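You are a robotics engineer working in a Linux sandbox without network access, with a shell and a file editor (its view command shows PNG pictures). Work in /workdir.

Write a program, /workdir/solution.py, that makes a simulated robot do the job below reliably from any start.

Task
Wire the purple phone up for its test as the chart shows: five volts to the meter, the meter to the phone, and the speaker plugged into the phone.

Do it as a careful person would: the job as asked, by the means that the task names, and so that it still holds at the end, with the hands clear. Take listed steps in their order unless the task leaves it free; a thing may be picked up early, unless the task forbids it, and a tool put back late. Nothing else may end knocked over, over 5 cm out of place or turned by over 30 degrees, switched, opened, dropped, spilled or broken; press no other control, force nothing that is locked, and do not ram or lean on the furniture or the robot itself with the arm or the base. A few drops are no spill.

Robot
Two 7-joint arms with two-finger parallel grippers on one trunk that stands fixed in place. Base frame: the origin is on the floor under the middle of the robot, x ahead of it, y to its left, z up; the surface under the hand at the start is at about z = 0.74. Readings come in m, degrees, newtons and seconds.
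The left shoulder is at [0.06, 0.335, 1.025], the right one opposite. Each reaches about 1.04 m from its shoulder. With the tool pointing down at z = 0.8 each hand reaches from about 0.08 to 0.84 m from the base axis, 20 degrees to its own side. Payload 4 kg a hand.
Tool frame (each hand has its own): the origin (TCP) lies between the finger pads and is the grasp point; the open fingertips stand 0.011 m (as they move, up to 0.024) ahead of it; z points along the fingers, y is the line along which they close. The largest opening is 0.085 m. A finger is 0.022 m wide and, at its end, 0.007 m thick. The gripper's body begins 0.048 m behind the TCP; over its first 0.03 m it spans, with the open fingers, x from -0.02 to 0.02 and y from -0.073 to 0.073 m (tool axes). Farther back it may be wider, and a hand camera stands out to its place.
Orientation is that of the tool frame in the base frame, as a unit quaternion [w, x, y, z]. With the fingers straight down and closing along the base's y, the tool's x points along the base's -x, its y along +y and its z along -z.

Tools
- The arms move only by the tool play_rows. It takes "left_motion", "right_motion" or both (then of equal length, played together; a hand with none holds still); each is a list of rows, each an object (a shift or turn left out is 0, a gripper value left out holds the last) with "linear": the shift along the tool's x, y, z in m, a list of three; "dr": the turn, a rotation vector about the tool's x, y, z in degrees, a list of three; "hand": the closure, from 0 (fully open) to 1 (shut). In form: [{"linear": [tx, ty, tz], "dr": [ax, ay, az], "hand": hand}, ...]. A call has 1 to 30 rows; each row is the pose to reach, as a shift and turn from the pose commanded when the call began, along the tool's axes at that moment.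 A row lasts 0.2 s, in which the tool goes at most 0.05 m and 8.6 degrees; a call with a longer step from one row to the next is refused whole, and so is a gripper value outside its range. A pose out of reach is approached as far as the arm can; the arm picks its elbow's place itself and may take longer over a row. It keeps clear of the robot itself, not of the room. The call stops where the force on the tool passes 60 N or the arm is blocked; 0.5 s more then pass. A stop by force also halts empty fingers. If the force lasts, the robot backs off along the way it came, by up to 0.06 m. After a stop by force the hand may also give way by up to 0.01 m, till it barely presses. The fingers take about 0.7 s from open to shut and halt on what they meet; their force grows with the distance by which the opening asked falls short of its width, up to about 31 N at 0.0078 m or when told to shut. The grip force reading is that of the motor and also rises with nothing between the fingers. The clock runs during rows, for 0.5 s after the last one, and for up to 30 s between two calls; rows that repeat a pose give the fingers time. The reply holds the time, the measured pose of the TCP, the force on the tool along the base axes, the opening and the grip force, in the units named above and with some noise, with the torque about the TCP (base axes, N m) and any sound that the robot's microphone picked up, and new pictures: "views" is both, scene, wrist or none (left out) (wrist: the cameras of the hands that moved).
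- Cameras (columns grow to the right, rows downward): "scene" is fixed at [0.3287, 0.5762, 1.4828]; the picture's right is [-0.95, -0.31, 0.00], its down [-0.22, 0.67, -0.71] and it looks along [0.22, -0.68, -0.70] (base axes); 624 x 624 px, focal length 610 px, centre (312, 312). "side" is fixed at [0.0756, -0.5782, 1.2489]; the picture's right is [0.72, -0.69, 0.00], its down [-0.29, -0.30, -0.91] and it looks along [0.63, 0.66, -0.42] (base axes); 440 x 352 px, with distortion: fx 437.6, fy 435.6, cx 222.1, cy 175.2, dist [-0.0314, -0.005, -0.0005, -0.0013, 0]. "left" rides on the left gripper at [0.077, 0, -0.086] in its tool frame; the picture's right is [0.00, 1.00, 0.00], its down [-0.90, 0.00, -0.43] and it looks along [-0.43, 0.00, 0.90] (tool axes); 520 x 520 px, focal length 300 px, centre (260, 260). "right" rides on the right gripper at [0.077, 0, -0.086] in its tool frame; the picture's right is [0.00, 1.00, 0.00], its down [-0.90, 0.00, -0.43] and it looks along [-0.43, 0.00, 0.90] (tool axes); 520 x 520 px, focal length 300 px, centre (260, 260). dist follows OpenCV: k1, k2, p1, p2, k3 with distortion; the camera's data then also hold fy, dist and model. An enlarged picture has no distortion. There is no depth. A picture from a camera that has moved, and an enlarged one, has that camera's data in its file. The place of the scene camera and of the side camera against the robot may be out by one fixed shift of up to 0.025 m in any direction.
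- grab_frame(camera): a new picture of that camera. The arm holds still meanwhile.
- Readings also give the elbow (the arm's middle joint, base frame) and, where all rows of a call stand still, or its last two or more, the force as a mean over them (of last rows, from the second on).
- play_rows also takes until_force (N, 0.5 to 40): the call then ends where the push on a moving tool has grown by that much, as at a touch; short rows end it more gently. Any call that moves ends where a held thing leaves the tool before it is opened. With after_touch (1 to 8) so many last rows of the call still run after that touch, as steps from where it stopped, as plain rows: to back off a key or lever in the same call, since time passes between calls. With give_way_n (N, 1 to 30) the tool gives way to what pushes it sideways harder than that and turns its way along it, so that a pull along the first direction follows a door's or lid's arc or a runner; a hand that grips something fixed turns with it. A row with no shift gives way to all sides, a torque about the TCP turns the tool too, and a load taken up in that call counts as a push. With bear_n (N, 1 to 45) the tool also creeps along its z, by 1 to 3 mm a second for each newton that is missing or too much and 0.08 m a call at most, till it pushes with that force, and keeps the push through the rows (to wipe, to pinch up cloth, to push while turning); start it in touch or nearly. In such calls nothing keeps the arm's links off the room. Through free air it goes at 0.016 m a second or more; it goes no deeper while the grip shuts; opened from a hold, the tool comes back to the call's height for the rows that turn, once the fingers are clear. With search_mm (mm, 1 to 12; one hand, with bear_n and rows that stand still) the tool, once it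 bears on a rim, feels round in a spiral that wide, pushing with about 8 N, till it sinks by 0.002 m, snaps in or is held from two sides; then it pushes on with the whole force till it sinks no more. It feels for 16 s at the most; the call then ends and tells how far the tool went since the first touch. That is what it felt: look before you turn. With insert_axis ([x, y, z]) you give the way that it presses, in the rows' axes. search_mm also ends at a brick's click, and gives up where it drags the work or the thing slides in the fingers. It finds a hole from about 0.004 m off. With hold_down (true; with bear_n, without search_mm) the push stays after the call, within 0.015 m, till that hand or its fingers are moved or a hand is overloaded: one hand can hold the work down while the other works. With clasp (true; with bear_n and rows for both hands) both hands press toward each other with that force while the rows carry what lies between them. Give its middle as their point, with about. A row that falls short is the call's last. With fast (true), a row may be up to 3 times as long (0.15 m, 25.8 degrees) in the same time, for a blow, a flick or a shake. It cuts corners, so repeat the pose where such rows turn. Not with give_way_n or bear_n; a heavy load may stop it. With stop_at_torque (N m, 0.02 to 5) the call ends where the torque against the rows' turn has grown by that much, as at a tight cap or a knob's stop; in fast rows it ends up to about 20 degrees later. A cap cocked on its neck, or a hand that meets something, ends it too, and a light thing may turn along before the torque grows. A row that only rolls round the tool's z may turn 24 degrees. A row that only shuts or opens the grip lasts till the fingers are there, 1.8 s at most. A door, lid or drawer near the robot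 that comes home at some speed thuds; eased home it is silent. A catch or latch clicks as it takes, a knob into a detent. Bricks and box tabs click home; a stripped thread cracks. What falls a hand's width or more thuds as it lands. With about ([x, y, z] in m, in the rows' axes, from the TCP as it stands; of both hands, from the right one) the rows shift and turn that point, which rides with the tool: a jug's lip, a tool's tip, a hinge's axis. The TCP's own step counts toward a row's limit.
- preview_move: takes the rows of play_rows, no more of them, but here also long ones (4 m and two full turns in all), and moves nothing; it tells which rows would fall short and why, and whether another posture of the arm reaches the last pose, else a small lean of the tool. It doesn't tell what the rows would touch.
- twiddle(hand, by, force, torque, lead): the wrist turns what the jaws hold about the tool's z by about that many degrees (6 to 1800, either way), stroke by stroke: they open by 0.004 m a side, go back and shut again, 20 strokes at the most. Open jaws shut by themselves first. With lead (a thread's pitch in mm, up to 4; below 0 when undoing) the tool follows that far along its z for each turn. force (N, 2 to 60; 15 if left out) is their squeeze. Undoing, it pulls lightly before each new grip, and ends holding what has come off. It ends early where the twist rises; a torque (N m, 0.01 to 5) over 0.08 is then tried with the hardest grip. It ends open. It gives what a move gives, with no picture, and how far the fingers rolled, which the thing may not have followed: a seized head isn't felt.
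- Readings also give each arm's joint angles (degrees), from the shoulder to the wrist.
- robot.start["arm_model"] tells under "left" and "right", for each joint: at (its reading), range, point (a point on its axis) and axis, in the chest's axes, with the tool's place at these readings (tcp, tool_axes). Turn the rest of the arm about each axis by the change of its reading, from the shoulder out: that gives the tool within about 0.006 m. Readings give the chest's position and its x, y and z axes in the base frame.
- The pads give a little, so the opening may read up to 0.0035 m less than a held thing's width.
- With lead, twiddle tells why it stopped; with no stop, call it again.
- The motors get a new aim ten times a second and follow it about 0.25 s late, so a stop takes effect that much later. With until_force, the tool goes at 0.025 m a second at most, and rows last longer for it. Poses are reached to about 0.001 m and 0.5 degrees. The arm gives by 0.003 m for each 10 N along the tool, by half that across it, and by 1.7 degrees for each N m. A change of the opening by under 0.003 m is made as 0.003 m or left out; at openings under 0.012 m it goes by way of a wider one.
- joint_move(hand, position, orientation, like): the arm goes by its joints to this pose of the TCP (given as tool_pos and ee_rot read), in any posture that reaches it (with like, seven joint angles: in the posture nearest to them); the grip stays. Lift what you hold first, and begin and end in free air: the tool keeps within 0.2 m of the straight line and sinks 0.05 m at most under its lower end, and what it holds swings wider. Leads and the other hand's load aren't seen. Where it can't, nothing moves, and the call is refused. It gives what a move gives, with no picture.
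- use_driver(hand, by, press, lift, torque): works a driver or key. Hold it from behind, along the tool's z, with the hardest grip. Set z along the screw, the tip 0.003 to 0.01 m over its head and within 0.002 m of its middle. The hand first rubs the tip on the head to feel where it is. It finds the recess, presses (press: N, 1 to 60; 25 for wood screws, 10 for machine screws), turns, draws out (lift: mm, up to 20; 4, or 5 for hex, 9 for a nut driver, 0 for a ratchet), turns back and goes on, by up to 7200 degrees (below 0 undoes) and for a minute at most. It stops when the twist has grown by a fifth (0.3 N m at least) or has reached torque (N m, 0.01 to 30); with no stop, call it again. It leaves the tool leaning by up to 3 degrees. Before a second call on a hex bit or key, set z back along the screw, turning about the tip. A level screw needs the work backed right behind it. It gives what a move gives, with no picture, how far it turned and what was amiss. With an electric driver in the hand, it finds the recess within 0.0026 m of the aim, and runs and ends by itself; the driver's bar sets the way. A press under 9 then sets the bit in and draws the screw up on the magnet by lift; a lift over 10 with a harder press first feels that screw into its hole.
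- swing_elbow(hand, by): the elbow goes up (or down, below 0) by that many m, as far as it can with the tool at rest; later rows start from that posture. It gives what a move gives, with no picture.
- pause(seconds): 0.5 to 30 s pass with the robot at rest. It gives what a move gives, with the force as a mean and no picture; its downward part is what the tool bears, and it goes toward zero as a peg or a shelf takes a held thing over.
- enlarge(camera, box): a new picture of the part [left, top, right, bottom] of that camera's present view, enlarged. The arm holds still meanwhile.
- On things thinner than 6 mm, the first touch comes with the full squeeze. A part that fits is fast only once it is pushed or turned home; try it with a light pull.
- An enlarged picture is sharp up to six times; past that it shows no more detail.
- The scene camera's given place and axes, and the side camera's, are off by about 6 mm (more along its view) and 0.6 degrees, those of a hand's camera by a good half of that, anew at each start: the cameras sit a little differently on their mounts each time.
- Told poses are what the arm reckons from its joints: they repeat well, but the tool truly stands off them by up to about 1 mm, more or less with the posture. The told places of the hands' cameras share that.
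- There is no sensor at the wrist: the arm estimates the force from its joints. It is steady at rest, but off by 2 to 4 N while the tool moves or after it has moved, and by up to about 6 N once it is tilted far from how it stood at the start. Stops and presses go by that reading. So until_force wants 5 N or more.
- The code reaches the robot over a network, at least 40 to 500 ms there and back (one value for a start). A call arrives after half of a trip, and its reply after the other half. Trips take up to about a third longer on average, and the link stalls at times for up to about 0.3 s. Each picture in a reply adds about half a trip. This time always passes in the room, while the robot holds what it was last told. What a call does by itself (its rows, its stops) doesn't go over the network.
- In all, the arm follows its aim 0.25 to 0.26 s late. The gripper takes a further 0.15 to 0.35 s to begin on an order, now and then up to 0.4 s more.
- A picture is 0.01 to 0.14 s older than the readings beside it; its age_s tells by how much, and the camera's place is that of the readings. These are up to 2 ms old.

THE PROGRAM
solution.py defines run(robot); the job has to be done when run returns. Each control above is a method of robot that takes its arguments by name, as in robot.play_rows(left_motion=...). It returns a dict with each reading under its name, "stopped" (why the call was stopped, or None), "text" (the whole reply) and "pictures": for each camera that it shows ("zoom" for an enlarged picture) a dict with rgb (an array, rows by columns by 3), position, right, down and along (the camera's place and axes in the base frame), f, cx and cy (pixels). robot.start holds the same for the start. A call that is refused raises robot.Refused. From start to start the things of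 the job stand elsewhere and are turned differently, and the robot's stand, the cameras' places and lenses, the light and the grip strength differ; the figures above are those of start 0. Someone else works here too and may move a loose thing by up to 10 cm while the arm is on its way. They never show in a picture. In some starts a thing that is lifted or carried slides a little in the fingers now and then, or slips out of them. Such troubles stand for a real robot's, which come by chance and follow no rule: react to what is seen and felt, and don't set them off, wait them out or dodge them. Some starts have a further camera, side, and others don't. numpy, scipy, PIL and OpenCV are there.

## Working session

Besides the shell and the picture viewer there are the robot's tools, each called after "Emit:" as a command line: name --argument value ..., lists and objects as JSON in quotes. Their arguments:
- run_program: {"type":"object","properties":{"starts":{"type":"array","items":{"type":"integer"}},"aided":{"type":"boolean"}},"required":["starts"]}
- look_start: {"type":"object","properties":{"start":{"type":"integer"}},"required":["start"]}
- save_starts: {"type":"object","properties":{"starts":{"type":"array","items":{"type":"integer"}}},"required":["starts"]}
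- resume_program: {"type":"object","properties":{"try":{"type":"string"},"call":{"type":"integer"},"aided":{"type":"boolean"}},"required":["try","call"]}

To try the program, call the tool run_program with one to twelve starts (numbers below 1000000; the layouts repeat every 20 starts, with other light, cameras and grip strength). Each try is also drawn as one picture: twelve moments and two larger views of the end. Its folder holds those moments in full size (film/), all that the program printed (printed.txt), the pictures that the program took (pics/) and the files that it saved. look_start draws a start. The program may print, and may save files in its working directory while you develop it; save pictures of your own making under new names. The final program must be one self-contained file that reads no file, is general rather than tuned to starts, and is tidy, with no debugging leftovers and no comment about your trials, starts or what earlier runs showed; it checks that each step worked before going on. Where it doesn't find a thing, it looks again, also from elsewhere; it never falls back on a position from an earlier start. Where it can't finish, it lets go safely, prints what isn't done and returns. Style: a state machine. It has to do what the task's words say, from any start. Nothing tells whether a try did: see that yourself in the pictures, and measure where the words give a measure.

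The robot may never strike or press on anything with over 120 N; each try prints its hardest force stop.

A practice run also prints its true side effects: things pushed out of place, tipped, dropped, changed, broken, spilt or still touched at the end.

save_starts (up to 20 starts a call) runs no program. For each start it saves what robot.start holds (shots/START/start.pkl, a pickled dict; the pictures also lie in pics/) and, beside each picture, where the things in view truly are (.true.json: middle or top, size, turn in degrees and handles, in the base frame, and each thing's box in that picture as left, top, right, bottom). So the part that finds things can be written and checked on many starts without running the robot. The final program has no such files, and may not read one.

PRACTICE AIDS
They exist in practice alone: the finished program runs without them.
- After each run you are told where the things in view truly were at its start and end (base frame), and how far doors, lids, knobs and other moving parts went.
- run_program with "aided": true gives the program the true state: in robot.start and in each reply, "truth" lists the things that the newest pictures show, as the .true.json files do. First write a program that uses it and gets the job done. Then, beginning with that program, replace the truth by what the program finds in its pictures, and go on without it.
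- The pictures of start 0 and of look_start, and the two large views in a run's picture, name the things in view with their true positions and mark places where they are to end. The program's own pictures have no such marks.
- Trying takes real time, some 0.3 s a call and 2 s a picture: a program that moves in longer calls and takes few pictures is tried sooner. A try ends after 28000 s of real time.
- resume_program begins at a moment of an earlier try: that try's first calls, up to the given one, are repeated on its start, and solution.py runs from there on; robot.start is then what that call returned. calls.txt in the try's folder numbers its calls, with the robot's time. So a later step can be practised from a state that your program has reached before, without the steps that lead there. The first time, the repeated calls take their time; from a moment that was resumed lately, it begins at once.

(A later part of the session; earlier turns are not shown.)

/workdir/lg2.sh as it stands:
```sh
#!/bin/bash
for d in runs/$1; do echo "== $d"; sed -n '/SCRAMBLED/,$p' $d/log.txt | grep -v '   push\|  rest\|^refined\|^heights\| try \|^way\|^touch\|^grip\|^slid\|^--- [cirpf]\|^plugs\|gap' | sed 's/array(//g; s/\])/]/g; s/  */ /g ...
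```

```bash
cd /workdir && ls && wc -l parts/*.py && cat mk.sh && ./lg2.sh 'runs/022_start81' | head -80
```

```text
all.py
base.py
dbg.py
dd.py
dev.py
ed.py
exp1.py
exp2.py
exp3.py
exp4.py
exp5.py
exp6.py
exp7.py
geo.py
lg.sh
lg2.sh
log.txt
mk.sh
parts
parts_v1
parts_v2
pics
pk.py
runs
shots
show.py
solution.py
sp.py
st.py
start0
t_cache.py
t_cal.py
t_cal2.py
t_course.py
t_front.py
t_lead.py
t_pad.py
t_prof.py
t_sock.py
t_top.py
t_trace.py
t_white.py
v
  196 parts/a_base.py
  129 parts/b_arm.py
   39 parts/c_colour.py
   93 parts/d_calib.py
  103 parts/e_sockets.py
   76 parts/f_bench.py
  235 parts/g_leads.py
   97 parts/j_course.py
   63 parts/k_grasp.py
  129 parts/m_cell.py
  175 parts/n_hand.py
  142 parts/o_plan.py
  170 parts/p_job.py
 1647 total
#!/bin/bash
# mk.sh [extra files]: builds solution.py
cd /workdir; cat parts/*.py "$@" > solution.py
== runs/runs/022_start81
sed: can't read runs/runs/022_start81/log.txt: No such file or directory
```

```bash
cd /workdir && cat lg.sh lg2.sh dbg.py exp7.py; ls runs | tail -20
```

```text
#!/bin/bash
# lg.sh RUNGLOB: short log
for d in runs/$1; do echo "== $d"; grep -v '   push\|truth\|^---\|^touch\|^grip\|  rest\|^refined\|^heights' $d/log.txt | sed 's/array(//g; s/\])/]/g; s/  */ /g; s/lead to the //' | cut -c1-${2:-150}; done
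#!/bin/bash
for d in runs/$1; do echo "== $d"; sed -n '/SCRAMBLED/,$p' $d/log.txt | grep -v '   push\|  rest\|^refined\|^heights\| try \|^way\|^touch\|^grip\|^slid\|^--- [cirpf]\|^plugs\|gap' | sed 's/array(//g; s/\])/]/g; s/  */ /g; s/--- survey_scramble /@/; s/\. / /g; s/\.\]/]/g' | cut -c1-90 | tr '\n' ' '; echo; done


import pickle, builtins, sys
LOG = open('log.txt', 'w'); DATA = []
np.set_printoptions(suppress=True, precision=3, linewidth=200, legacy='1.25')
def note(*a): builtins.print(*a, file=LOG, flush=True)
def keep(tag, arm, v, **k):
    DATA.append(dict(tag=tag, arm=arm.name, rgb=v.rgb.astype(np.uint8), told=(v.pose.p, v.pose.R), f=v.f, centre=v.centre, tool=(arm.pose.p, arm.pose.R), opening=arm.opening, truth=arm.link.reply.get('truth'), time=arm.link.reply['time_s'], **k))
def snapshot(job):
    p = job.planner.plan; im = np.dstack([p.seen * 60.] * 3)
    for c, col in (('red', (0, 0, 255)), ('green', (0, 255, 0)), ('white', (255, 255, 255))): im += p.leads[c][..., None] * np.array(col) * (.4 + .6 * p.masks[c][..., None])
    for l in job.planner.lines: cv2.polylines(im, [p.cell(job.planner.best_course(l)[0]).round().astype('int32')], False, (255, 160, 0), 1)
    cv2.imwrite(f"plan_{int(job.cell.link.reply['time_s']):04d}.png", im.clip(0, 255).astype('uint8')[::-1, ::-1])
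def peek(job, tag):
    g = job.grasp; arm = g.arm; P = arm.pose @ job.held if tag != 'released' else job.joint.socket.shifted(-job.joint.socket.R[:, 0] * HALF_BODY)
    v = arm.look(P.out([.004, 0, .004]), .075); keep(tag, arm, v, kind=g.kind.name, plug=(P.p, P.R), socket=(job.joint.socket.p, job.joint.socket.R), bench=[d.pose.p for d in (job.cell.supply, job.cell.meter, job.cell.phone)])
    T = [t for t in arm.link.reply.get('truth') or [] if g.kind.name in t['name'] and 'plug' in t['name']]
    if T:
        t = min(T, key=lambda t: np.linalg.norm(P.p - t['centre'])); o = dict(barrel=0, wide=.5, narrow=2, jack=-2)[g.kind.name]
        note('   truth', tag, (P.into(t['centre']) / MM + [o, 0, 0]).round(1), round(wrap(t['yaw'] + 90 - P.yaw)), t['tilt'])
_run = run
def run(robot):
    try: _run(robot)
    finally: pickle.dump(DATA, open('data3.pkl', 'wb'))

_Plan = Plan.__init__
def _init(self, bench, views, pixel, around=None, height=4.5 * MM):
    DATA.append(dict(tag='plan', views=[dict(rgb=v.rgb.astype(np.uint8), told=(v.pose.p, v.pose.R), f=v.f, centre=v.centre) for v in views], pixel=pixel, around=around, height=height, bench=(bench.pose.p, bench.pose.R, bench.boxes), joints=[(j.socket.p, j.made) for j in bench.joints]))
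    _Plan(self, bench, views, pixel, around, height)
Plan.__init__ = _init
Job.MAX_SETBACKS = 6

_survey = Job.survey
def survey_scramble(self):
    if not hasattr(self, 'todo'):
        self.rng = np.random.default_rng(int(np.asarray(self.cell.link.robot.start['pictures']['left']['rgb']).sum()))
        self.todo = list(self.rng.permutation(3))
    while self.todo:
        lead, rng = self.leads[self.todo.pop()], self.rng
        if lead.colour == 'green' and rng.random() < 0.4: continue
        self.planner = P = Planner(self.handler, self.leads, self.cell.survey(self.cell.left, 0), [])
        B = self.cell.bench
        if lead.free.all():
            c = B.pose.into(lead.course(0, (0, lead.ys[0]), (lead.length - np.pi * lead.radius) / 2, lead.radius, np.pi)); c[:, 1] -= lead.ys.mean(); c[:, 0] += 0.05
            y = rng.uniform(-0.03, 0.13) if lead.colour == 'red' else rng.uniform(-0.14, 0.07)
            c = B.pose.out(c @ turn(rng.uniform(-35, 35)).T + [rng.uniform(-0.19, -0.085), y, 0])
        else:
            r, b = rng.uniform(0.045, 0.07), np.radians(rng.uniform(145, 185)); c = lead.course(1, (0, lead.ys[1]), lead.length - 0.06 - r * b, r, b)
        P.best_course = lambda lead, s=(): (c, 1.0)
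        if self.choose_relay(lead):
            lead.tried.clear()
            return self.relay
    if not hasattr(self, 'scrambled'):
        self.scrambled = True; self.setbacks = self.misses = 0; note('SCRAMBLED', self.cell.link.reply['time_s']); print('scrambled at', round(self.cell.link.reply['time_s']))
    return _survey(self)
Job.survey = survey_scramble
def peek(*a): pass
Job.MAX_SETBACKS = 12
019_start77
019_start78
019_start79
020_start74
021_start80
021_start85
021_start87
021_start88
021_start90
021_start91
021_start92
021_start94
022_start81
022_start82
022_start83
022_start84
022_start85
022_start88
022_start92
022_start94
```

```bash
cd /workdir && cat parts/a_base.py parts/b_arm.py parts/c_colour.py parts/d_calib.py
```

```text
"""Wires the purple phone up for its test: 5 V -> meter IN, meter OUT -> phone USB, speaker -> jack."""
import functools
import itertools
from dataclasses import dataclass, replace

import cv2
import numpy as np
from scipy import ndimage
from scipy.optimize import least_squares
from scipy.spatial.distance import cdist
from scipy.spatial.transform import Rotation as Rot

MM = 0.001
UP = np.array([0.0, 0.0, 1.0])
NOMINAL_TABLE = 0.74
FULL_OPENING = 0.085


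class Trouble(Exception):
    """A step did not work out; the message says what was seen or felt."""


# ---------------------------------------------------------------- geometry

def heading(yaw):
    return np.array([np.cos(np.radians(yaw)), np.sin(np.radians(yaw)), 0.0])


def yaw_of(v):
    return float(np.degrees(np.arctan2(v[1], v[0])))


def wrap(angle):
    return (angle + 180.0) % 360.0 - 180.0


def unit(v):
    return v / np.linalg.norm(v, axis=-1, keepdims=True)


def turn(yaw, pitch=0.0, roll=0.0):
    return Rot.from_euler("ZYX", [yaw, pitch, roll], degrees=True).as_matrix()


def angle_between(a, b):
    return float(np.degrees(Rot.from_matrix(a.T @ b).magnitude()))


def tool_turn(yaw, tilt):
    """Fingers down and leaning their tips ahead by tilt, with the camera trailing."""
    return turn(yaw) @ turn(0.0, 180.0 - tilt)


def tool_yaw(pose):
    return yaw_of(np.cross(pose.R[:, 1], UP))


def grid(*axes):
    return np.stack(np.meshgrid(*axes, indexing="ij"), -1)


@dataclass
class Pose:
    p: np.ndarray
    R: np.ndarray

    def __matmul__(self, other):
        return Pose(self.p + self.R @ other.p, self.R @ other.R)

    def inverse(self):
        return Pose(-self.R.T @ self.p, self.R.T)

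    def out(self, points):
        return np.asarray(points) @ self.R.T + self.p

    def into(self, points):
        return (np.asarray(points) - self.p) @ self.R

    def shifted(self, shift):
        return Pose(self.p + shift, self.R)

    def nudged(self, step):
        """The pose after a shift (mm) and a turn (degrees) along its own axes."""
        step = np.asarray(step, float)
        return self @ Pose(step[:3] * MM, Rot.from_rotvec(step[3:], degrees=True).as_matrix())

    def towards(self, other, share):
        way = Rot.from_matrix(self.R.T @ other.R).as_rotvec()
        return Pose(self.p + share * (other.p - self.p), self.R @ Rot.from_rotvec(share * way).as_matrix())

    @property
    def yaw(self):
        return yaw_of(self.R[:, 0])


class View:
    """A picture with its camera."""

    def __init__(self, picture, correction=None):
        axes = np.column_stack([picture["right"], picture["down"], picture["along"]])
        self.told = Pose(np.array(picture["position"], float), Rot.from_matrix(axes).as_matrix())
        self.pose = self.told @ correction if correction else self.told
        self.f = float(picture["f"])
        self.centre = np.array([picture["cx"], picture["cy"]]) - 0.5
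        self.rgb = np.asarray(picture["rgb"], np.float32)

    def project(self, points):
        local = self.pose.into(points)
        return self.centre + self.f * local[..., :2] / np.maximum(local[..., 2:], 1e-3)

    def ray(self, pixel):
        flat = (np.asarray(pixel, float) - self.centre) / self.f
        return unit(np.concatenate([flat, np.ones_like(flat[..., :1])], -1) @ self.pose.R.T)

    def at_height(self, pixel, z):
        ray = self.ray(pixel)
        return self.pose.p + ray * (z - self.pose.p[2]) / np.minimum(ray[..., 2:], -1e-3)

    def scale(self, point):
        """Pixels to the metre at that point."""
        return self.f / self.pose.into(point)[2]


def sample(image, pixels, outside=0.0):
    """Interpolated values of a one-channel image at an array of (column, row) places."""
    return ndimage.map_coordinates(image, [pixels[..., 1], pixels[..., 0]], order=1, cval=outside)


def blur(image, sigma):
    return cv2.GaussianBlur(image, (0, 0), sigma)


def triangulate(views, pixels):
    """The point nearest to the rays, and its largest distance from them."""
    across = [np.eye(3) - np.outer(r, r) for r in (v.ray(p) for v, p in zip(views, pixels))]
    point = np.linalg.solve(sum(across), sum(a @ v.pose.p for a, v in zip(across, views)))
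    return point, max(np.linalg.norm(a @ (point - v.pose.p)) for a, v in zip(across, views))


# ---------------------------------------------------------------- the arms

class Kinematics:
    """One arm's joints, for choosing postures that stay clear of their limits."""

    def __init__(self, start, name):
        model = start["arm_model"][name]
        chest = Pose(np.array(start["chest position"]), np.array(start["chest axes"]).T)
        self.side = 1.0 if name == "left" else -1.0
        self.zero = np.array(model["at"])
        self.limits = np.array(model["range"])
        self.points = chest.out(model["point"])
        self.axes = unit(np.array(model["axis"]) @ chest.R.T)
        self.tool = Pose(chest.out(model["tcp"]),
                         Rot.from_matrix(chest.R @ np.array(model["tool_axes"]).T).as_matrix())

    def forward(self, joints):
        turns = Rot.from_rotvec(self.axes * (joints - self.zero)[:, None], degrees=True).as_matrix()
        link, points, axes = Pose(np.zeros(3), np.eye(3)), [], []
        for point, axis, rotation in zip(self.points, self.axes, turns):
            points.append(link.out(point))
            axes.append(link.R @ axis)
            link = link @ Pose(point - rotation @ point, rotation)
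        return link @ self.tool, np.array(points), np.array(axes)

    def swivel(self, points):
        """How far the elbow is swung outward from the top, in degrees, with its two directions."""
        reach = unit(points[5] - points[1])
        top = unit(UP - reach * reach[2])
        outward = np.cross(top, reach) * self.side
        elbow = points[3] - points[1]
        return np.degrees(np.arctan2(elbow @ outward, elbow @ top)), top, outward

    def solve(self, pose, swivel):
        """Joint angles for that pose and elbow swivel, or None where it is out of reach."""
        joints = np.array([0.0, 50.0, -55.0, 90.0, 55.0, 55.0, 130.0])
        bearing = yaw_of(pose.p - self.points[1])
        joints[0] = -self.side * bearing - 25.0
        joints[6] += self.side * (bearing - tool_yaw(pose))
        for _ in range(40):
            tool, points, axes = self.forward(joints)
            now, top, outward = self.swivel(points)
            error = np.r_[(pose.p - tool.p) * 4, Rot.from_matrix(pose.R @ tool.R.T).as_rotvec(),
                          np.radians(swivel - now) * 0.3]
            if np.abs(error).max() < 0.004:
                return np.r_[wrap(joints[:6]), joints[6]]
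            sideways = outward * np.cos(np.radians(now)) - top * np.sin(np.radians(now))
            elbow = np.cross(axes, points[3] - points) * (np.arange(7) < 3)[:, None]
            wrist = np.cross(axes, points[5] - points) * (np.arange(7) < 5)[:, None]
            jacobian = np.vstack([np.cross(axes, tool.p - points).T * 4, axes.T, (elbow - 0.6 * wrist) @ sideways * 1.3])
            step = jacobian.T @ np.linalg.solve(jacobian @ jacobian.T + 1e-3 * np.eye(7), error)
            joints = joints + np.degrees(step) / max(1.0, np.abs(step).max() / 0.4)
        return None

    def margin(self, joints):
        """Degrees left to the nearest limit; a nearly straight elbow counts as one."""
        return min((joints - self.limits[:, 0]).min(), (self.limits[:, 1] - joints).min(), joints[3] - 18.0)


class Link:
    """The robot with its newest readings."""

    def __init__(self, robot):
        self.robot = robot
        self.reply = robot.start

    def call(self, control, **arguments):
        try:
            reply = getattr(self.robot, control)(**arguments)
        except self.robot.Refused as refusal:
            raise Trouble(f"{control} was refused: {refusal}") from refusal
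        if "left_tool_pos" in reply:
            self.reply = reply
        return reply


class Arm:
    """One arm with its gripper and its camera."""

    PICTURE = 520

    def __init__(self, link, name):
        self.link, self.name = link, name
        self.model = Kinematics(link.robot.start, name)
        self.told_mount = self.pose.inverse() @ View(link.robot.start["pictures"][name]).told
        self.mount = self.told_mount
        self.table = NOMINAL_TABLE

    def reading(self, what):
        return self.link.reply[f"{self.name}_{what}"]

    @property
    def pose(self):
        w, x, y, z = self.reading("ee_rot")
        return Pose(np.array(self.reading("tool_pos"), float), Rot.from_quat([x, y, z, w]).as_matrix())

    @property
    def joints(self):
        return np.array(self.reading("joint angles"), float)

    @property
    def opening(self):
        return self.reading("gripper_width")

    @property
    def force(self):
        return np.array(self.reading("wrist_force"), float)

    def play(self, rows, **options):
        return self.link.call("play_rows", **{f"{self.name}_motion": rows}, **options)

    def rows_through(self, poses, step):
        """Rows from where the tool is through those poses, none longer than step."""
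        start = last = self.pose
        rows = []
        for pose in poses:
            length = max(np.linalg.norm(pose.p - last.p) / step, angle_between(last.R, pose.R) / min(8.0, 400 * step))
            count = int(length) + 1
            for share in np.arange(1, count + 1) / count:
                row = start.inverse() @ last.towards(pose, share)
                rows.append({"linear": row.p.tolist(), "dr": Rot.from_matrix(row.R).as_rotvec(degrees=True).tolist()})
            last = pose
        return rows

    def near(self, pose, distance, angle):
        return np.linalg.norm(self.pose.p - pose.p) < distance and angle_between(self.pose.R, pose.R) < angle

    def move(self, *poses, step=0.045, opening=None, **options):
        """Moves through the poses in straight lines, and checks that the last one was reached."""
        rows = self.rows_through(poses, step)
        if len(rows) > 30:
            stages = [[pose] for pose in poses] if len(poses) > 1 else [[self.pose.towards(poses[0], 0.5)], poses]
            for stage in stages:
                self.move(*stage, step=step, opening=opening, **options)
            return
        if opening is not None:
            rows[0]["hand"] = self.closure(opening)
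        reply = self.play(rows, **options)
        if reply["stopped"]:
            raise Trouble(f"the {self.name} arm {reply['stopped']}")
        if not self.near(poses[-1], 6 * MM, 3):
            note('short', poses[-1].into(self.pose.p) / MM, angle_between(self.pose.R, poses[-1].R), self.force, self.joints)
            raise Trouble(f"the {self.name} arm fell short of its aim")

    def settle(self, pose):
        """Takes out what is left between the tool and that pose."""
        for _ in range(2):
            if not self.near(pose, 0.5 * MM, 0.6):
                self.move(pose)

    def advance(self, shift):
        """Shifts the arm's aim by that much, about a millimetre a row, whatever holds the tool back."""
        count = int(np.clip(np.linalg.norm(shift) / MM, 1, 8))
        return self.play([{"linear": (self.pose.R.T @ shift * row / count).tolist()} for row in range(1, count + 1)])

    def closure(self, opening):
        return float(np.clip(1.0 - opening / FULL_OPENING, 0.0, 1.0))

    def grip(self, opening):
        self.play([{"hand": self.closure(opening)}] * 2)

    def take_posture(self, pose, joints):
        x, y, z, w = Rot.from_matrix(pose.R).as_quat()
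        self.link.call("joint_move", hand=self.name, position=pose.p.tolist(),
                       orientation=[w, x, y, z], like=joints.tolist())

    def view(self, picture):
        return View(picture, self.told_mount.inverse() @ self.mount)

    def look(self, point=None, span=None):
        """A picture: the whole view, or enlarged to span metres round a point."""
        if point is None:
            return self.view(self.link.call("grab_frame", camera=self.name)["pictures"][self.name])
        local = (self.pose @ self.mount).into(point)
        focal = self.link.robot.start["pictures"][self.name]["f"]
        size = int(np.clip(focal * span / local[2], self.PICTURE / 6 + 1, self.PICTURE - 2))
        corner = self.PICTURE / 2 + focal * local[:2] / local[2] - size / 2
        left, top = (int(c) for c in np.clip(corner, 0, self.PICTURE - size))
        reply = self.link.call("enlarge", camera=self.name, box=[left, top, left + size, top + size])
        return self.view(reply["pictures"]["zoom"])

    def aim(self, point, yaw, tilt, distance, below=0.0):
        """The tool pose from which the camera sees that point, below degrees to the free side of its axis."""
        camera = Pose(np.zeros(3), tool_turn(yaw, tilt)) @ self.mount
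        sight = camera.R @ [0.0, -np.sin(np.radians(below)), np.cos(np.radians(below))]
        return Pose(point - distance * sight - camera.p, tool_turn(yaw, tilt))


# ---------------------------------------------------------------- colours

HUES = {"red": 0, "green": 128, "teal": 184, "blue": 214, "purple": 272}


def bench_colour(view):
    """The colour of the bare bench: the commonest light, nearly grey one in view."""
    pixels = view.rgb[::4, ::4].reshape(-1, 3)
    light = pixels.mean(1)
    grey = (np.ptp(pixels, axis=1) < 0.25 * light) & (light > 0.6 * np.percentile(light, 90))
    return np.median(pixels[grey] if grey.sum() > 50 else pixels, axis=0)


def hue_mask(view, colour, cast):
    """Where the picture, freed of the camera's colour cast, has that colour."""
    hue, saturation, value = cv2.split(cv2.cvtColor(blur(view.rgb, 1.0) / cast * cast.mean(), cv2.COLOR_RGB2HSV))
    return (np.abs(wrap(hue - HUES[colour])) < 15) & (saturation > 0.3) & (saturation * value > 18)


def find_device(views, colour, height):
    """Roughly where the middle of the device of that colour is, or None."""
    best, most = None, 0.0
    for view in views:
        mask = hue_mask(view, colour, bench_colour(view)).astype(np.uint8)
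        count, labels = cv2.connectedComponents(cv2.dilate(mask, np.ones((5, 5), np.uint8)))
        for label in range(1, count):
            outline = cv2.convexHull(np.argwhere((labels == label) & (mask > 0))[:, ::-1].astype(np.int32))
            moments = cv2.moments(outline)
            if moments["m00"] < 100:
                continue
            middle = view.at_height(np.array([moments["m10"], moments["m01"]]) / moments["m00"], height)
            area = moments["m00"] / view.scale(middle) ** 2
            cut = outline.min() < 2 or outline.max() > len(mask) - 3
            weight = area * view.scale(middle) ** 0.5 * (0.3 if cut else 1.0)
            if 0.3 < middle[0] < 1.0 and abs(middle[1]) < 0.55 and 0.002 < area < 0.04 and weight > most:
                best, most = middle, weight
    return best


# ---------------------------------------------------------------- edges

def edge_profiles(image, pixels, normals, reach, breadth):
    """The image's slope along each normal, averaged over breadth pixels to both sides."""
    steps = np.arange(-np.ceil(reach) - 1, np.ceil(reach) + 2)
    tangents = normals[:, ::-1] * [1, -1]
    places = (pixels[:, None, None] + steps[None, :, None, None] * normals[:, None, None]
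              + np.linspace(-breadth, breadth, 5)[None, None, :, None] * tangents[:, None, None])
    values = sample(image, places, np.nan).mean(2)
    return steps[1:-1], np.nan_to_num(values[:, 2:] - values[:, :-2]) / 2


def peaks(steps, profiles):
    """Place, to a fraction of a step, and height of each profile's highest point."""
    rows = np.arange(len(profiles))
    best = profiles[:, 1:-1].argmax(1) + 1
    before, top, after = (profiles[rows, best + k] for k in (-1, 0, 1))
    fraction = np.clip((after - before) / (2 * np.maximum(2 * top - before - after, 1e-9)), -0.5, 0.5)
    return steps[best] + fraction * (steps[1] - steps[0]), top


# ---------------------------------------------------------------- the camera's place on the hand

PAD_HALF_WIDTH = 11 * MM
PAD_FLANK = (1.5 * MM, 6.65 * MM)
PAD_ENDS = (-26.8 * MM, 7.35 * MM)


def fingertip(opening):
    """How far the fingertips stand ahead of the TCP at that opening."""
    return -0.0327 + np.sqrt(0.05715 ** 2 - (opening / 2 - 0.0055) ** 2)


class PadPicture:
    """A picture of one fully open pad, whose light flank has a known place in the tool frame."""

    def __init__(self, view, side):
        self.view = view
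        self.image = np.log(blur(view.rgb.mean(2), 1.5) + 12)
        top, end = PAD_ENDS
        inner, outer = (side * (FULL_OPENING / 2 + y) for y in PAD_FLANK)
        edges = []
        for z in np.linspace(top + 2 * MM, end - 3 * MM, 10):
            edges.append(([PAD_HALF_WIDTH, inner, z], [0, -side, 0], [0, 0, 1], True))
        for z in np.linspace(top + 2 * MM, end - 15 * MM, 8):
            edges.append(([PAD_HALF_WIDTH, outer, z], [0, side, 0], [0, 0, 1], True))
        for y in np.linspace(inner, outer, 7)[1:-1]:
            edges.append(([PAD_HALF_WIDTH, y, top], [0, 0, -1], [0, 1, 0], False))
            edges.append(([PAD_HALF_WIDTH, y, end], [0, 0, 1], [0, 1, 0], False))
        self.points, self.outward, self.along, self.darkens = (np.array(column) for column in zip(*edges))

    def outline(self, mount):
        """Where the flank's edges would show with the camera at mount, and their outward normals."""
        self.view.pose = mount
        pixels = self.view.project(self.points)
        normals = unit(self.view.project(self.points + self.along * MM) - pixels)[:, ::-1] * [1, -1]
        outward = self.view.project(self.points + self.outward * MM) - pixels
        return pixels, normals * np.sign((outward * normals).sum(1))[:, None]

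    def scores(self, mount, shifts):
        """How well the edges match for each shift of the camera."""
        normals = self.outline(mount)[1]
        pixels = self.view.project(self.points - shifts[:, None])
        slope = np.gradient(blur(self.image, 3.0))[::-1]
        falls = -sum(sample(slope[k], pixels) * normals[:, k] for k in (0, 1))
        return np.clip(np.where(self.darkens, falls, np.abs(falls)), -0.025, 0.025).sum(1)

    def measure(self, mount, reach):
        """The edges as found one by one within reach pixels, with weights."""
        pixels, normals = self.outline(mount)
        steps, slopes = edge_profiles(self.image, pixels, normals, reach, 3.0)
        offsets, heights = peaks(steps, np.where(self.darkens[:, None], -slopes, np.abs(slopes)))
        return pixels + offsets[:, None] * normals, normals, np.clip(heights / 0.03, 0, 1)


def fit_mount(pads, told):
    """The camera's true place in the tool frame, from pictures of both pads, or None."""
    def misses(shift):
        mount = told.shifted(shift * MM)
        return np.concatenate([((pad.outline(mount)[0] - pixels) * normals).sum(1) * weights
                               for pad, (pixels, normals, weights) in zip(pads, found)] + [shift / 4.0])

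    shift = np.zeros(3)
    for reach, step in ((10.0, 0.8), (2.0, 0.25)):
        shifts = shift + grid(*[np.arange(-reach, reach + step / 2, step)] * 3).reshape(-1, 3)
        shift = shifts[sum(pad.scores(told, shifts * MM) for pad in pads).argmax()]
    for reach in (5, 3, 3):
        found = [pad.measure(told.shifted(shift * MM), reach) for pad in pads]
        shift = least_squares(misses, shift, loss="soft_l1").x
    clear = min(weights[pad.darkens].mean() for pad, (_, _, weights) in zip(pads, found))
    return told.shifted(shift * MM) if clear > 0.7 and np.median(np.abs(misses(shift))) < 1.5 else None
```

```bash
cd /workdir && cat parts/e_sockets.py parts/f_bench.py parts/g_leads.py
```

```text
# ---------------------------------------------------------------- devices and their sockets

RIMS = {"barrel": (7.3, 7.3, True), "wide": (14.2, 6.6, False), "narrow": (10.4, 4.7, False), "jack": (5.4, 5.4, True)}
SOCKET_HEIGHT = 42.2 * MM
FACE_PIXEL = 0.25 * MM


@dataclass
class Device:
    """A device with two sockets; its pose lies between them, with x into its face and y to the left."""
    name: str
    rims: tuple
    spacing: float
    pose: Pose = None

    def socket(self, side):
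        return self.pose @ Pose(np.array([0.0, side * self.spacing / 2, 0.0]), np.eye(3))


def face_points(pose, half_width, half_height):
    """The points of a face as a picture taken square on would hold them."""
    rows, columns = (np.arange(-half, half, FACE_PIXEL) for half in (half_height, half_width))
    down, right = np.moveaxis(grid(rows, columns), -1, 0)
    return pose.out(np.stack([np.zeros_like(down), -right, -down], -1))


def light_lines(view, points, width):
    """How much lighter than their surroundings the strokes up to that width are at those points."""
    grey = sample(blur(view.rgb[..., 1:].mean(2), 0.7), view.project(points)).astype(np.float32)
    size = int(width / FACE_PIXEL) | 1
    return cv2.morphologyEx(np.log(grey + 25), cv2.MORPH_TOPHAT, cv2.getStructuringElement(cv2.MORPH_ELLIPSE, (size, size)))


def rim_likeness(lines, rim):
    """For each place, how much the lines around it look like that socket's rim, up to 1."""
    width, height, is_round = RIMS[rim]
    reach = [int((size / 2 + 3) * MM / FACE_PIXEL) for size in (height, width)]
    place = np.abs(grid(*(np.arange(-r, r + 1) for r in reach))) * FACE_PIXEL / MM
    gap = np.linalg.norm(place, axis=-1) - width / 2 if is_round else (place - [height / 2, width / 2]).max(-1)
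    pattern = np.exp(-0.5 * (gap / 0.5) ** 2).astype(np.float32)
    pattern = (pattern - pattern.mean()) / pattern.std()
    size = pattern.shape[::-1]
    spread = np.sqrt(np.maximum(cv2.blur(lines ** 2, size) - cv2.blur(lines, size) ** 2, 0))
    return cv2.filter2D(lines, -1, pattern / pattern.size) / (spread + 0.01)


def socket_pixels(view, device, pose, reach, slack):
    """Where the left and right sockets show, supposing the face is near pose, and how surely."""
    points = face_points(pose, device.spacing / 2 + reach + 12 * MM, reach + 8 * MM)
    lines = light_lines(view, points, 2.5 * MM)
    left, right = (rim_likeness(lines, rim) for rim in device.rims)
    apart, play = int(round(device.spacing / FACE_PIXEL)), int(slack / FACE_PIXEL)
    partner = cv2.dilate(right, np.ones((2 * play + 1, 2 * play + 1), np.uint8))[:, apart:]
    both = np.minimum(left[:, :-apart], partner) + 0.3 * (left[:, :-apart] + partner)
    row, column = np.unravel_index(both.argmax(), both.shape)
    near = np.zeros_like(right)
    near[max(row - play, 0):row + play + 1, max(column + apart - play, 0):column + apart + play + 1] = 1
    places = [(row, column), np.unravel_index((right * near).argmax(), right.shape)]
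    return [view.project(points[place]) for place in places], min(left[places[0]], right[places[1]])


def locate_face(views, device, guess):
    """The device's pose from pictures of its face, or None where they don't agree on it."""
    tries = [guess.nudged([depth, 0, 0, 0, 0, 0]) for depth in (-30, -15, 0, 15, 30)]
    for reach, slack in ((45 * MM, 4 * MM), (6 * MM, 2 * MM), (4 * MM, 1.5 * MM)):
        pixels, likeness = zip(*(max((socket_pixels(view, device, pose, reach, slack) for pose in tries),
                                     key=lambda found: found[1]) for view in views))
        (left, left_miss), (right, right_miss) = (triangulate(views, column) for column in zip(*pixels))
        tries = [Pose((left + right) / 2, turn(yaw_of(left - right) - 90))]
        if np.linalg.norm(tries[0].p - guess.p) > 0.08 or abs(wrap(tries[0].yaw - guess.yaw)) > 25:
            return None
    agree = max(left_miss, right_miss, abs(np.linalg.norm(left - right) - device.spacing)) < 2 * MM
    return tries[0] if agree and min(likeness) > 0.45 else None


def fit_camera_turn(arm, views, device):
    """The camera's mount, turned about the pads so that near and far pictures agree on the sockets."""
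    pixels, likeness = zip(*(socket_pixels(view, device, device.pose, 12 * MM, 2 * MM) for view in views))
    pivot = Pose(np.array([PAD_HALF_WIDTH, 0.0, -9 * MM]), np.eye(3))

    def mounted(step):
        mount = pivot.nudged(np.r_[0, 0, 0, step]) @ pivot.inverse() @ arm.mount
        for view in views:
            view.pose = view.told @ arm.told_mount.inverse() @ mount
        return mount

    def misses(step):
        mounted(step)
        points = np.array([triangulate(views, column)[0] for column in zip(*pixels)])
        errors = [(view.project(points) - seen).ravel() / view.scale(points[0]) for view, seen in zip(views, pixels)]
        return np.r_[np.concatenate(errors) / (0.25 * MM), step / 0.5]

    step = least_squares(misses, np.zeros(3)).x
    return mounted(step if min(likeness) > 0.4 and np.abs(step).max() < 2.5 else np.zeros(3))


def label_width(view, socket):
    """How wide the writing under a socket is."""
    lines = light_lines(view, face_points(socket.shifted(-17 * MM * UP), 20 * MM, 6 * MM), 3 * MM)
    written = np.flatnonzero((lines > 0.5 * np.percentile(lines, 99)).sum(0) >= 3)
    return np.ptp(written) * FACE_PIXEL if len(written) else 0.0


# ---------------------------------------------------------------- the bench and what the hand may hit

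@functools.lru_cache(maxsize=None)
def hand_points(opening_mm):
    """Points all over the outside of the gripper, its camera and the wrist, in the tool frame."""
    half, tip = opening_mm / 2, fingertip(opening_mm * MM) / MM
    boxes = [(-11, 11, half, half + 7, tip - 39, tip), (-7.5, 7.5, half, half + 13, tip - 39, tip - 6),
             (-7.5, 7.5, half, half + 20, tip - 39, tip - 24), (-14, 14, half, half + 32, tip - 62, tip - 37),
             (-20, 20, 0, 73, -95, -38), (-37, 37, 0, 37, -160, -95), (-54, -28, 0, 16, -120, -82),
             (35, 105, 0, 25, -125, -78), (35, 80, 0, 45, -175, -120), (-55, 55, 0, 55, -300, -160)]
    points = []
    for box in boxes:
        spacing = 6 if box[4] > -70 else 15
        block = grid(*(np.linspace(a, b, int((b - a) / spacing) + 2) for a, b in zip(box[::2], box[1::2])))
        skin = np.ones(block.shape[:3], bool)
        skin[1:-1, 1:-1, 1:-1] = False
        points += [block[skin], block[skin] * [1, -1, 1]]
    return np.concatenate(points) * MM


class Bench:
    """The row of devices. Its frame lies on the table under the meter's sockets, x into the faces, y to the left."""

    def __init__(self, supply, meter, phone):
        devices = (supply, meter, phone)
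        height = np.mean([device.pose.p[2] for device in devices])
        facing = turn(yaw_of(supply.pose.p - phone.pose.p) - 90)
        for device in devices:
            device.pose = Pose(np.r_[device.pose.p[:2], height], facing)
        self.pose = meter.pose.shifted(-SOCKET_HEIGHT * UP)
        left, right = (self.pose.into(device.pose.p)[1] / MM for device in (supply, phone))
        self.joints = []
        self.speaker = Pose(self.at(0.0, (right - 129) * MM), facing)
        self.devices = MM * np.array([
            [[0, left - 48, 0], [72, left + 48, 101]],          # supply
            [[0, -48, 0], [72, 48, 101]],                       # meter
            [[0, right - 32, 35], [137, right + 38, 51]],       # phone
            [[9, right - 38, 0], [130, right + 44, 47]],        # its stand
            [[0, right - 168, 0], [62, right - 86, 96]],        # speaker
            [[150, -450, 0], [200, 300, 480]]])                 # chart

    @property
    def boxes(self):
        """The devices, and the plugs that stand out from them."""
        plugs = [self.pose.into(joint.socket.p) + np.array([[-72 * MM, -joint.kind.width, -joint.kind.height],
                                                            [0.0, joint.kind.width, joint.kind.height]]) / 2
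                 for joint in self.joints if joint.made]
        return np.array([*self.devices, *plugs])

    @property
    def yaw(self):
        return self.pose.yaw

    def at(self, x, y, z=0.0):
        return self.pose.out([x, y, z])

    def distance(self, points):
        """From each point to the nearest device; below zero inside one."""
        local, boxes = self.pose.into(points)[..., None, :], self.boxes
        beyond = np.maximum(boxes[:, 0] - local, local - boxes[:, 1])
        return (np.linalg.norm(np.maximum(beyond, 0), axis=-1) + np.minimum(beyond.max(-1), 0)).min(-1)

    def clearance(self, tool, opening):
        return self.distance(tool.out(hand_points(round(opening / MM)))).min()

    def hides(self, camera, points):
        """Which of the points lie behind or in a device, as seen from that place."""
        start, hidden = self.pose.into(camera), np.zeros(points.shape[:-1], bool)
        way = self.pose.into(points) - start
        way[np.abs(way) < 1e-9] = 1e-9
        for low, high in self.boxes:
            first, second = (low - 2 * MM - start) / way, (high + 2 * MM - start) / way
            hidden |= np.minimum(first, second).max(-1) < np.minimum(np.maximum(first, second).min(-1), 1.0)
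        return hidden


# ---------------------------------------------------------------- leads and plugs

@dataclass(frozen=True)
class Kind:
    """A kind of plug: its lead's colour, its body's width and height, and its metal tip's length."""
    name: str
    colour: str
    width: float
    height: float
    tip: float


BARREL = Kind("barrel", "red", 11 * MM, 11 * MM, 10 * MM)
WIDE = Kind("wide", "white", 16 * MM, 9 * MM, 9 * MM)
NARROW = Kind("narrow", "white", 12 * MM, 8 * MM, 6 * MM)
JACK = Kind("jack", "green", 9.5 * MM, 9.5 * MM, 14 * MM)
KINDS = (BARREL, WIDE, NARROW, JACK)
COLOURS = ("red", "white", "green")
HALF_BODY = 13 * MM
CABLE = 4 * MM


@dataclass
class Plug:
    """A plug as seen: the middle of its body, with x toward its tip."""
    kind: Kind
    pose: Pose
    score: float


def disc(diameter):
    size = int(diameter) | 1
    return cv2.getStructuringElement(cv2.MORPH_ELLIPSE, (size, size))


def grown(mask, radius):
    return cv2.dilate(mask.astype(np.uint8), disc(2 * radius + 1)) > 0


def strong_colour(rgb, colour):
    """From 0 to 1: how clearly each pixel of a picture without colour cast is red, or green."""
    red, green, blue = np.moveaxis(rgb + 8, -1, 0)
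    excess = red / np.maximum(green, blue) if colour == "red" else green / np.maximum(red, 1.1 * blue)
    return np.clip((np.log(excess) - 0.05) / (0.7 if colour == "red" else 0.4), 0, 1)


class Plan:
    """The table from straight above, in the bench's frame, with how much each place looks like each lead."""

    FRONT, LEFT, RIGHT, BACK = -0.297, 0.233, -0.375, 0.065

    def __init__(self, bench, views, pixel, around=None, height=4.5 * MM):
        self.bench, self.pixel, self.height = bench, pixel, height
        self.low, high = np.array([self.FRONT, self.RIGHT]), np.array([self.BACK, self.LEFT])
        if around is not None:
            self.low, high = bench.pose.into(around)[:2] - 0.055, bench.pose.into(around)[:2] + 0.055
        flat = grid(*(np.arange(a, b, pixel) for a, b in zip(self.low, high)))
        self.points = bench.pose.out(np.dstack([flat, np.full(flat.shape[:2], height)]))
        on_table = (flat[..., 0] > self.FRONT) & (flat[..., 1] < self.LEFT)
        self.leads = {colour: np.zeros(flat.shape[:2], np.float32) for colour in COLOURS}
        self.seen = np.zeros(flat.shape[:2], bool)
        for view in views:
            pixels = view.project(self.points).astype(np.float32)
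            seen = on_table & (pixels.min(-1) > 1) & (pixels.max(-1) < len(view.rgb) - 2)
            seen &= ~bench.hides(view.pose.p, self.points)
            if seen.sum() > 100:
                rgb = cv2.remap(blur(view.rgb, 0.6), pixels[..., 0], pixels[..., 1], cv2.INTER_LINEAR)
                for colour, likeness in self.classify(rgb, seen).items():
                    self.leads[colour] = np.maximum(self.leads[colour], likeness * seen)
                self.seen |= seen
        self.masks = {colour: self.blobs(colour) for colour in COLOURS}
        for colour in COLOURS:
            self.masks[colour] = self.longest(colour)

    def classify(self, rgb, seen):
        """The white lead shows by being lighter than the table, warmer in tint, and a ridge between its shadows."""
        cast = np.median(rgb[seen], axis=0)
        leads = {colour: strong_colour(rgb / cast * cast.mean(), colour) for colour in ("red", "green")}
        light = rgb[..., cast.argsort()[:2]].mean(2) + 1.0
        usual = np.median(light[seen])
        coloured = np.maximum(leads["red"], leads["green"])
        bare = seen & ~grown((coloured > 0.3) | (light < 0.6 * usual), 2 * MM / self.pixel)
        filled = light[tuple(ndimage.distance_transform_edt(~bare, return_distances=False, return_indices=True))]
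        ground = np.maximum(cv2.medianBlur(filled.clip(0, 255).astype(np.uint8), int(0.045 / self.pixel) | 1), 0.87 * usual)
        scale = np.clip(np.log(256 / ground), 0.04, 0.22)
        lighter = np.log(light / ground) / scale
        red, green, blue = np.moveaxis(np.log((blur(rgb, 0.5 * MM / self.pixel) + 4) / (cast + 4)), -1, 0)
        tint = np.minimum(red - blue, 1.5 * (green - blue)).clip(0)
        warmer = (cv2.morphologyEx(tint, cv2.MORPH_TOPHAT, disc(24 * MM / self.pixel)) - 0.015) / 0.06
        ridge = cv2.morphologyEx(np.log(blur(filled, 0.7)), cv2.MORPH_TOPHAT, disc(8 * MM / self.pixel)) / scale
        white = np.maximum(lighter, np.minimum(1.3 * ridge - 0.1, 3 * lighter)).clip(0) + warmer.clip(0) * (light > 0.8 * usual)
        leads["white"] = (white * (coloured < 0.1)).clip(0, 1).astype(np.float32)
        return leads

    def cell(self, points):
        """Column and row of those points."""
        return ((self.bench.pose.into(points)[..., :2] - self.low) / self.pixel)[..., ::-1]

    def blobs(self, colour):
        likely = blur(self.leads[colour], 0.5 * MM / self.pixel)
        labels, count = ndimage.label(likely > 0.45)
        sure = ndimage.sum(likely > 0.7, labels, np.arange(count + 1)) * self.pixel ** 2 > 20 * MM ** 2
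        return sure[labels] & (labels > 0)

    def longest(self, colour):
        """The blobs of that colour that are long, or join a long one under another lead."""
        own = self.masks[colour]
        labels, _ = ndimage.label(self.bridged(colour))
        lengths = [0.0] + [np.hypot(rows.stop - rows.start, columns.stop - columns.start) * self.pixel
                           for rows, columns in ndimage.find_objects(labels)]
        return own & (np.array(lengths) > 0.055)[labels]

    def bridged(self, colour):
        """The lead with the places where it may run on under another one."""
        own, every = self.masks[colour], np.any(list(self.masks.values()), axis=0)
        return grown(every & (self.distance(own) < 12 * MM), 2 * MM / self.pixel)

    def distance(self, mask):
        """From each place to the nearest one in the mask."""
        if not mask.any():
            return np.ones(mask.shape, np.float32)
        return cv2.distanceTransform((~mask).astype(np.uint8), cv2.DIST_L2, 5) * self.pixel

    def stroke(self, start, end, width):
        """The mask of a straight piece between two points."""
        start, end = self.cell([start, end]).round().astype(int).tolist()
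        return cv2.line(np.zeros(self.seen.shape, np.uint8), start, end, 1, int(width / self.pixel)) > 0

    def thick(self, colour):
        """Where that lead is too thick for a cable: at its plugs."""
        return grown(self.distance(~self.masks[colour]) > 3.6 * MM, 4 * MM / self.pixel)

    def trace(self, colour):
        """Points 2 mm apart along the lead, followed both ways from many places and straight on at crossings."""
        depth, bridged, thick = self.distance(~self.masks[colour]), self.bridged(colour), self.thick(colour)
        ridge = blur(np.minimum(2 * depth / CABLE, 1.0) ** 0.5, 1.0) + 0.2 * bridged
        seeds = np.argwhere((depth > 0.35 * CABLE) & ~grown(thick, 8 * MM / self.pixel))[:, ::-1].astype(float)
        if len(seeds) < 20:
            return np.zeros((0, 3))

        def ahead(places, angles, steps):
            ways = np.stack([np.cos(angles), np.sin(angles)], -1) * 2 * MM / self.pixel
            return places[:, None, None] + ways[:, :, None] * np.array(steps)[:, None]

        def fresh_length(line):
            return len(line) - 2 * np.triu(cdist(line, line) < 3 * MM / self.pixel, 6).any(0).sum()

        seeds, angles = seeds[::len(seeds) // 16], np.radians(np.arange(0, 180, 6))
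        angles = angles[sample(ridge, ahead(seeds, angles[None], range(-4, 5))).mean(-1).argmax(1)]
        path, angles, swerves = [np.r_[seeds, seeds]], np.r_[angles, angles + np.pi], np.radians(np.arange(-36, 37, 4))
        for _ in range(170):
            scores = sample(ridge, ahead(path[-1], angles[:, None] + swerves, range(1, 6))).mean(-1) - 0.5 * swerves ** 2
            supple = np.where(sample(thick * 1.0, path[-1]) > 0.5, 0.04, 0.3)
            angles = angles + swerves[scores.argmax(1)].clip(-supple, supple)
            path.append(ahead(path[-1], angles[:, None], [1])[:, 0, 0])
        path = np.stack(path, 1)
        on_lead = np.minimum.accumulate(sample(bridged * 1.0, path) > 0.3, axis=1) & (sample(depth, path) > 0.5 * MM)
        halves = [half[:np.flatnonzero(on).max() + 1] for half, on in zip(path, on_lead)]
        line = max((np.r_[back[:0:-1], forth] for back, forth in zip(halves, halves[len(seeds):])), key=fresh_length)
        flat = self.low + ndimage.gaussian_filter1d(line[:, ::-1], 1.5, axis=0, mode="nearest") * self.pixel
        return self.bench.pose.out(np.column_stack([flat, np.full(len(flat), self.height)]))

    def room(self, points, mask):
        """How far each of those points keeps from the mask."""
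        return sample(self.distance(mask), self.cell(points), 1.0)


@functools.lru_cache(maxsize=None)
def plug_pattern(kind):
    """Groups of points that have the lead's colour, and of points just beside them that don't."""
    half, sides = kind.width / 2 / MM - (0.6 if kind.colour == "white" else 0.0), (-1, 1)
    along = np.linspace(-11, 11, 12)
    pairs = [[((x, side * (half - 1.3)), (x, side * (half + 1.3))) for x in along] for side in sides]
    pairs.append([((-11.7, side * y), (-14.5, side * (y + 1))) for y in (3.6, half - 1) for side in sides])
    pairs.append([((11.7, y), (14.5 if kind.colour != "white" else 16 + kind.tip / MM, y))
                  for y in np.linspace(-half + 1.5, half - 1.5, 5)])
    pairs.append([((x, 0), (x, side * 5.5)) for x in np.linspace(-25, -17, 5) for side in sides])
    pairs.append([((x, 0), (x + 48, side * 1.5)) for x in np.linspace(-20, -14, 4) for side in sides])
    groups = np.array([[k == group for group, points in enumerate(pairs) for _ in points] for k in range(len(pairs))])
    points = np.array(sum(pairs, [])) * MM
    return points[:, 0], points[:, 1], (groups / groups.sum(1, keepdims=True)).T


def plug_contrast(plan, image, kind, places):
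    """How well such a plug fits at each (x, y, yaw) of the bench's frame, for each part of its outline."""
    inside, outside, groups = plug_pattern(kind)
    cos, sin = np.cos(places[..., 2:]), np.sin(places[..., 2:])
    values = []
    for x, y in (inside.T, outside.T):
        flat = np.stack([places[..., :1] + cos * x - sin * y, places[..., 1:2] + sin * x + cos * y], -1)
        values.append(sample(image, ((flat - plan.low) / plan.pixel)[..., ::-1]))
    return (values[0] - values[1]) @ groups


def find_plugs(plan, colour):
    """The plugs of that lead that show in the plan, best first."""
    image = blur(plan.leads[colour], 0.5 * MM / plan.pixel)
    depth = blur(plan.distance(~plan.masks[colour]), 1.0)
    labels, count = ndimage.label(depth > 3.4 * MM)
    found = []
    for middle in ndimage.center_of_mass(depth, labels, range(1, count + 1)):
        for kind in (kind for kind in KINDS if kind.colour == colour):
            yaw, along, across = np.moveaxis(grid(np.radians(np.arange(0, 360, 6)), np.arange(-12, 13, 1.5) * MM,
                                                  np.arange(-2, 3) * MM), -1, 0)
            x, y = plan.low + np.array(middle) * plan.pixel
            places = np.stack([x + along * np.cos(yaw) - across * np.sin(yaw),
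                               y + along * np.sin(yaw) + across * np.cos(yaw), yaw], -1).reshape(-1, 3)
            for step in (0.6, 0.3, 0.15, 0.0):
                scores = plug_contrast(plan, image, kind, places).mean(-1)
                best = places[scores.argmax()]
                places = best + grid(*[np.arange(-3, 4)] * 3).reshape(-1, 3) * [MM, MM, 0.04] * step
            pose = plan.bench.pose @ Pose(np.r_[best[:2], kind.height / 2], turn(np.degrees(best[2])))
            found.append(Plug(kind, pose, scores.max()))
    plugs = []
    for plug in sorted(found, key=lambda plug: -plug.score):
        if plug.score > 0.4 and all(np.linalg.norm(plug.pose.p - other.pose.p) > 10 * MM for other in plugs):
            plugs.append(plug)
    return plugs


def front_offset(view, plug, kind):
    """How far ahead of its supposed place the front of a plug shows against a device's face, or None."""
    along = np.arange(-3, 26, 0.2) * MM
    across = np.linspace(-2.5, 2.5, 11) * MM
    pixels = view.project(plug.out(grid(along, across, [kind.height / 2])[:, :, 0]))
    red, green, blue = (sample(view.rgb[..., k], pixels).mean(1) / level for k, level in enumerate(bench_colour(view)))
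    strength = {"red": red - np.maximum(green, blue), "green": green - np.maximum(red, blue),
                "white": green - 2 * np.maximum(blue - green, 0)}[kind.colour]
    runs = np.lib.stride_tricks.sliding_window_view(np.log(strength.clip(0) + 0.06), 21)
    sharp, broad = runs[:, 7:9].mean(1) - runs[:, 12:14].mean(1), runs[:, :3].mean(1) - runs[:, 18:].mean(1)
    edges = ((sharp > max(0.09, 0.15 * sharp.max())) & (sharp > 0.4 * broad) & (broad > 0.1)
             & (sharp == ndimage.maximum_filter1d(sharp, 9)) & (runs[:, :9].min(1) > np.log(0.11)))
    return min(along[10:-10][edges] - HALF_BODY, key=abs, default=None)
```

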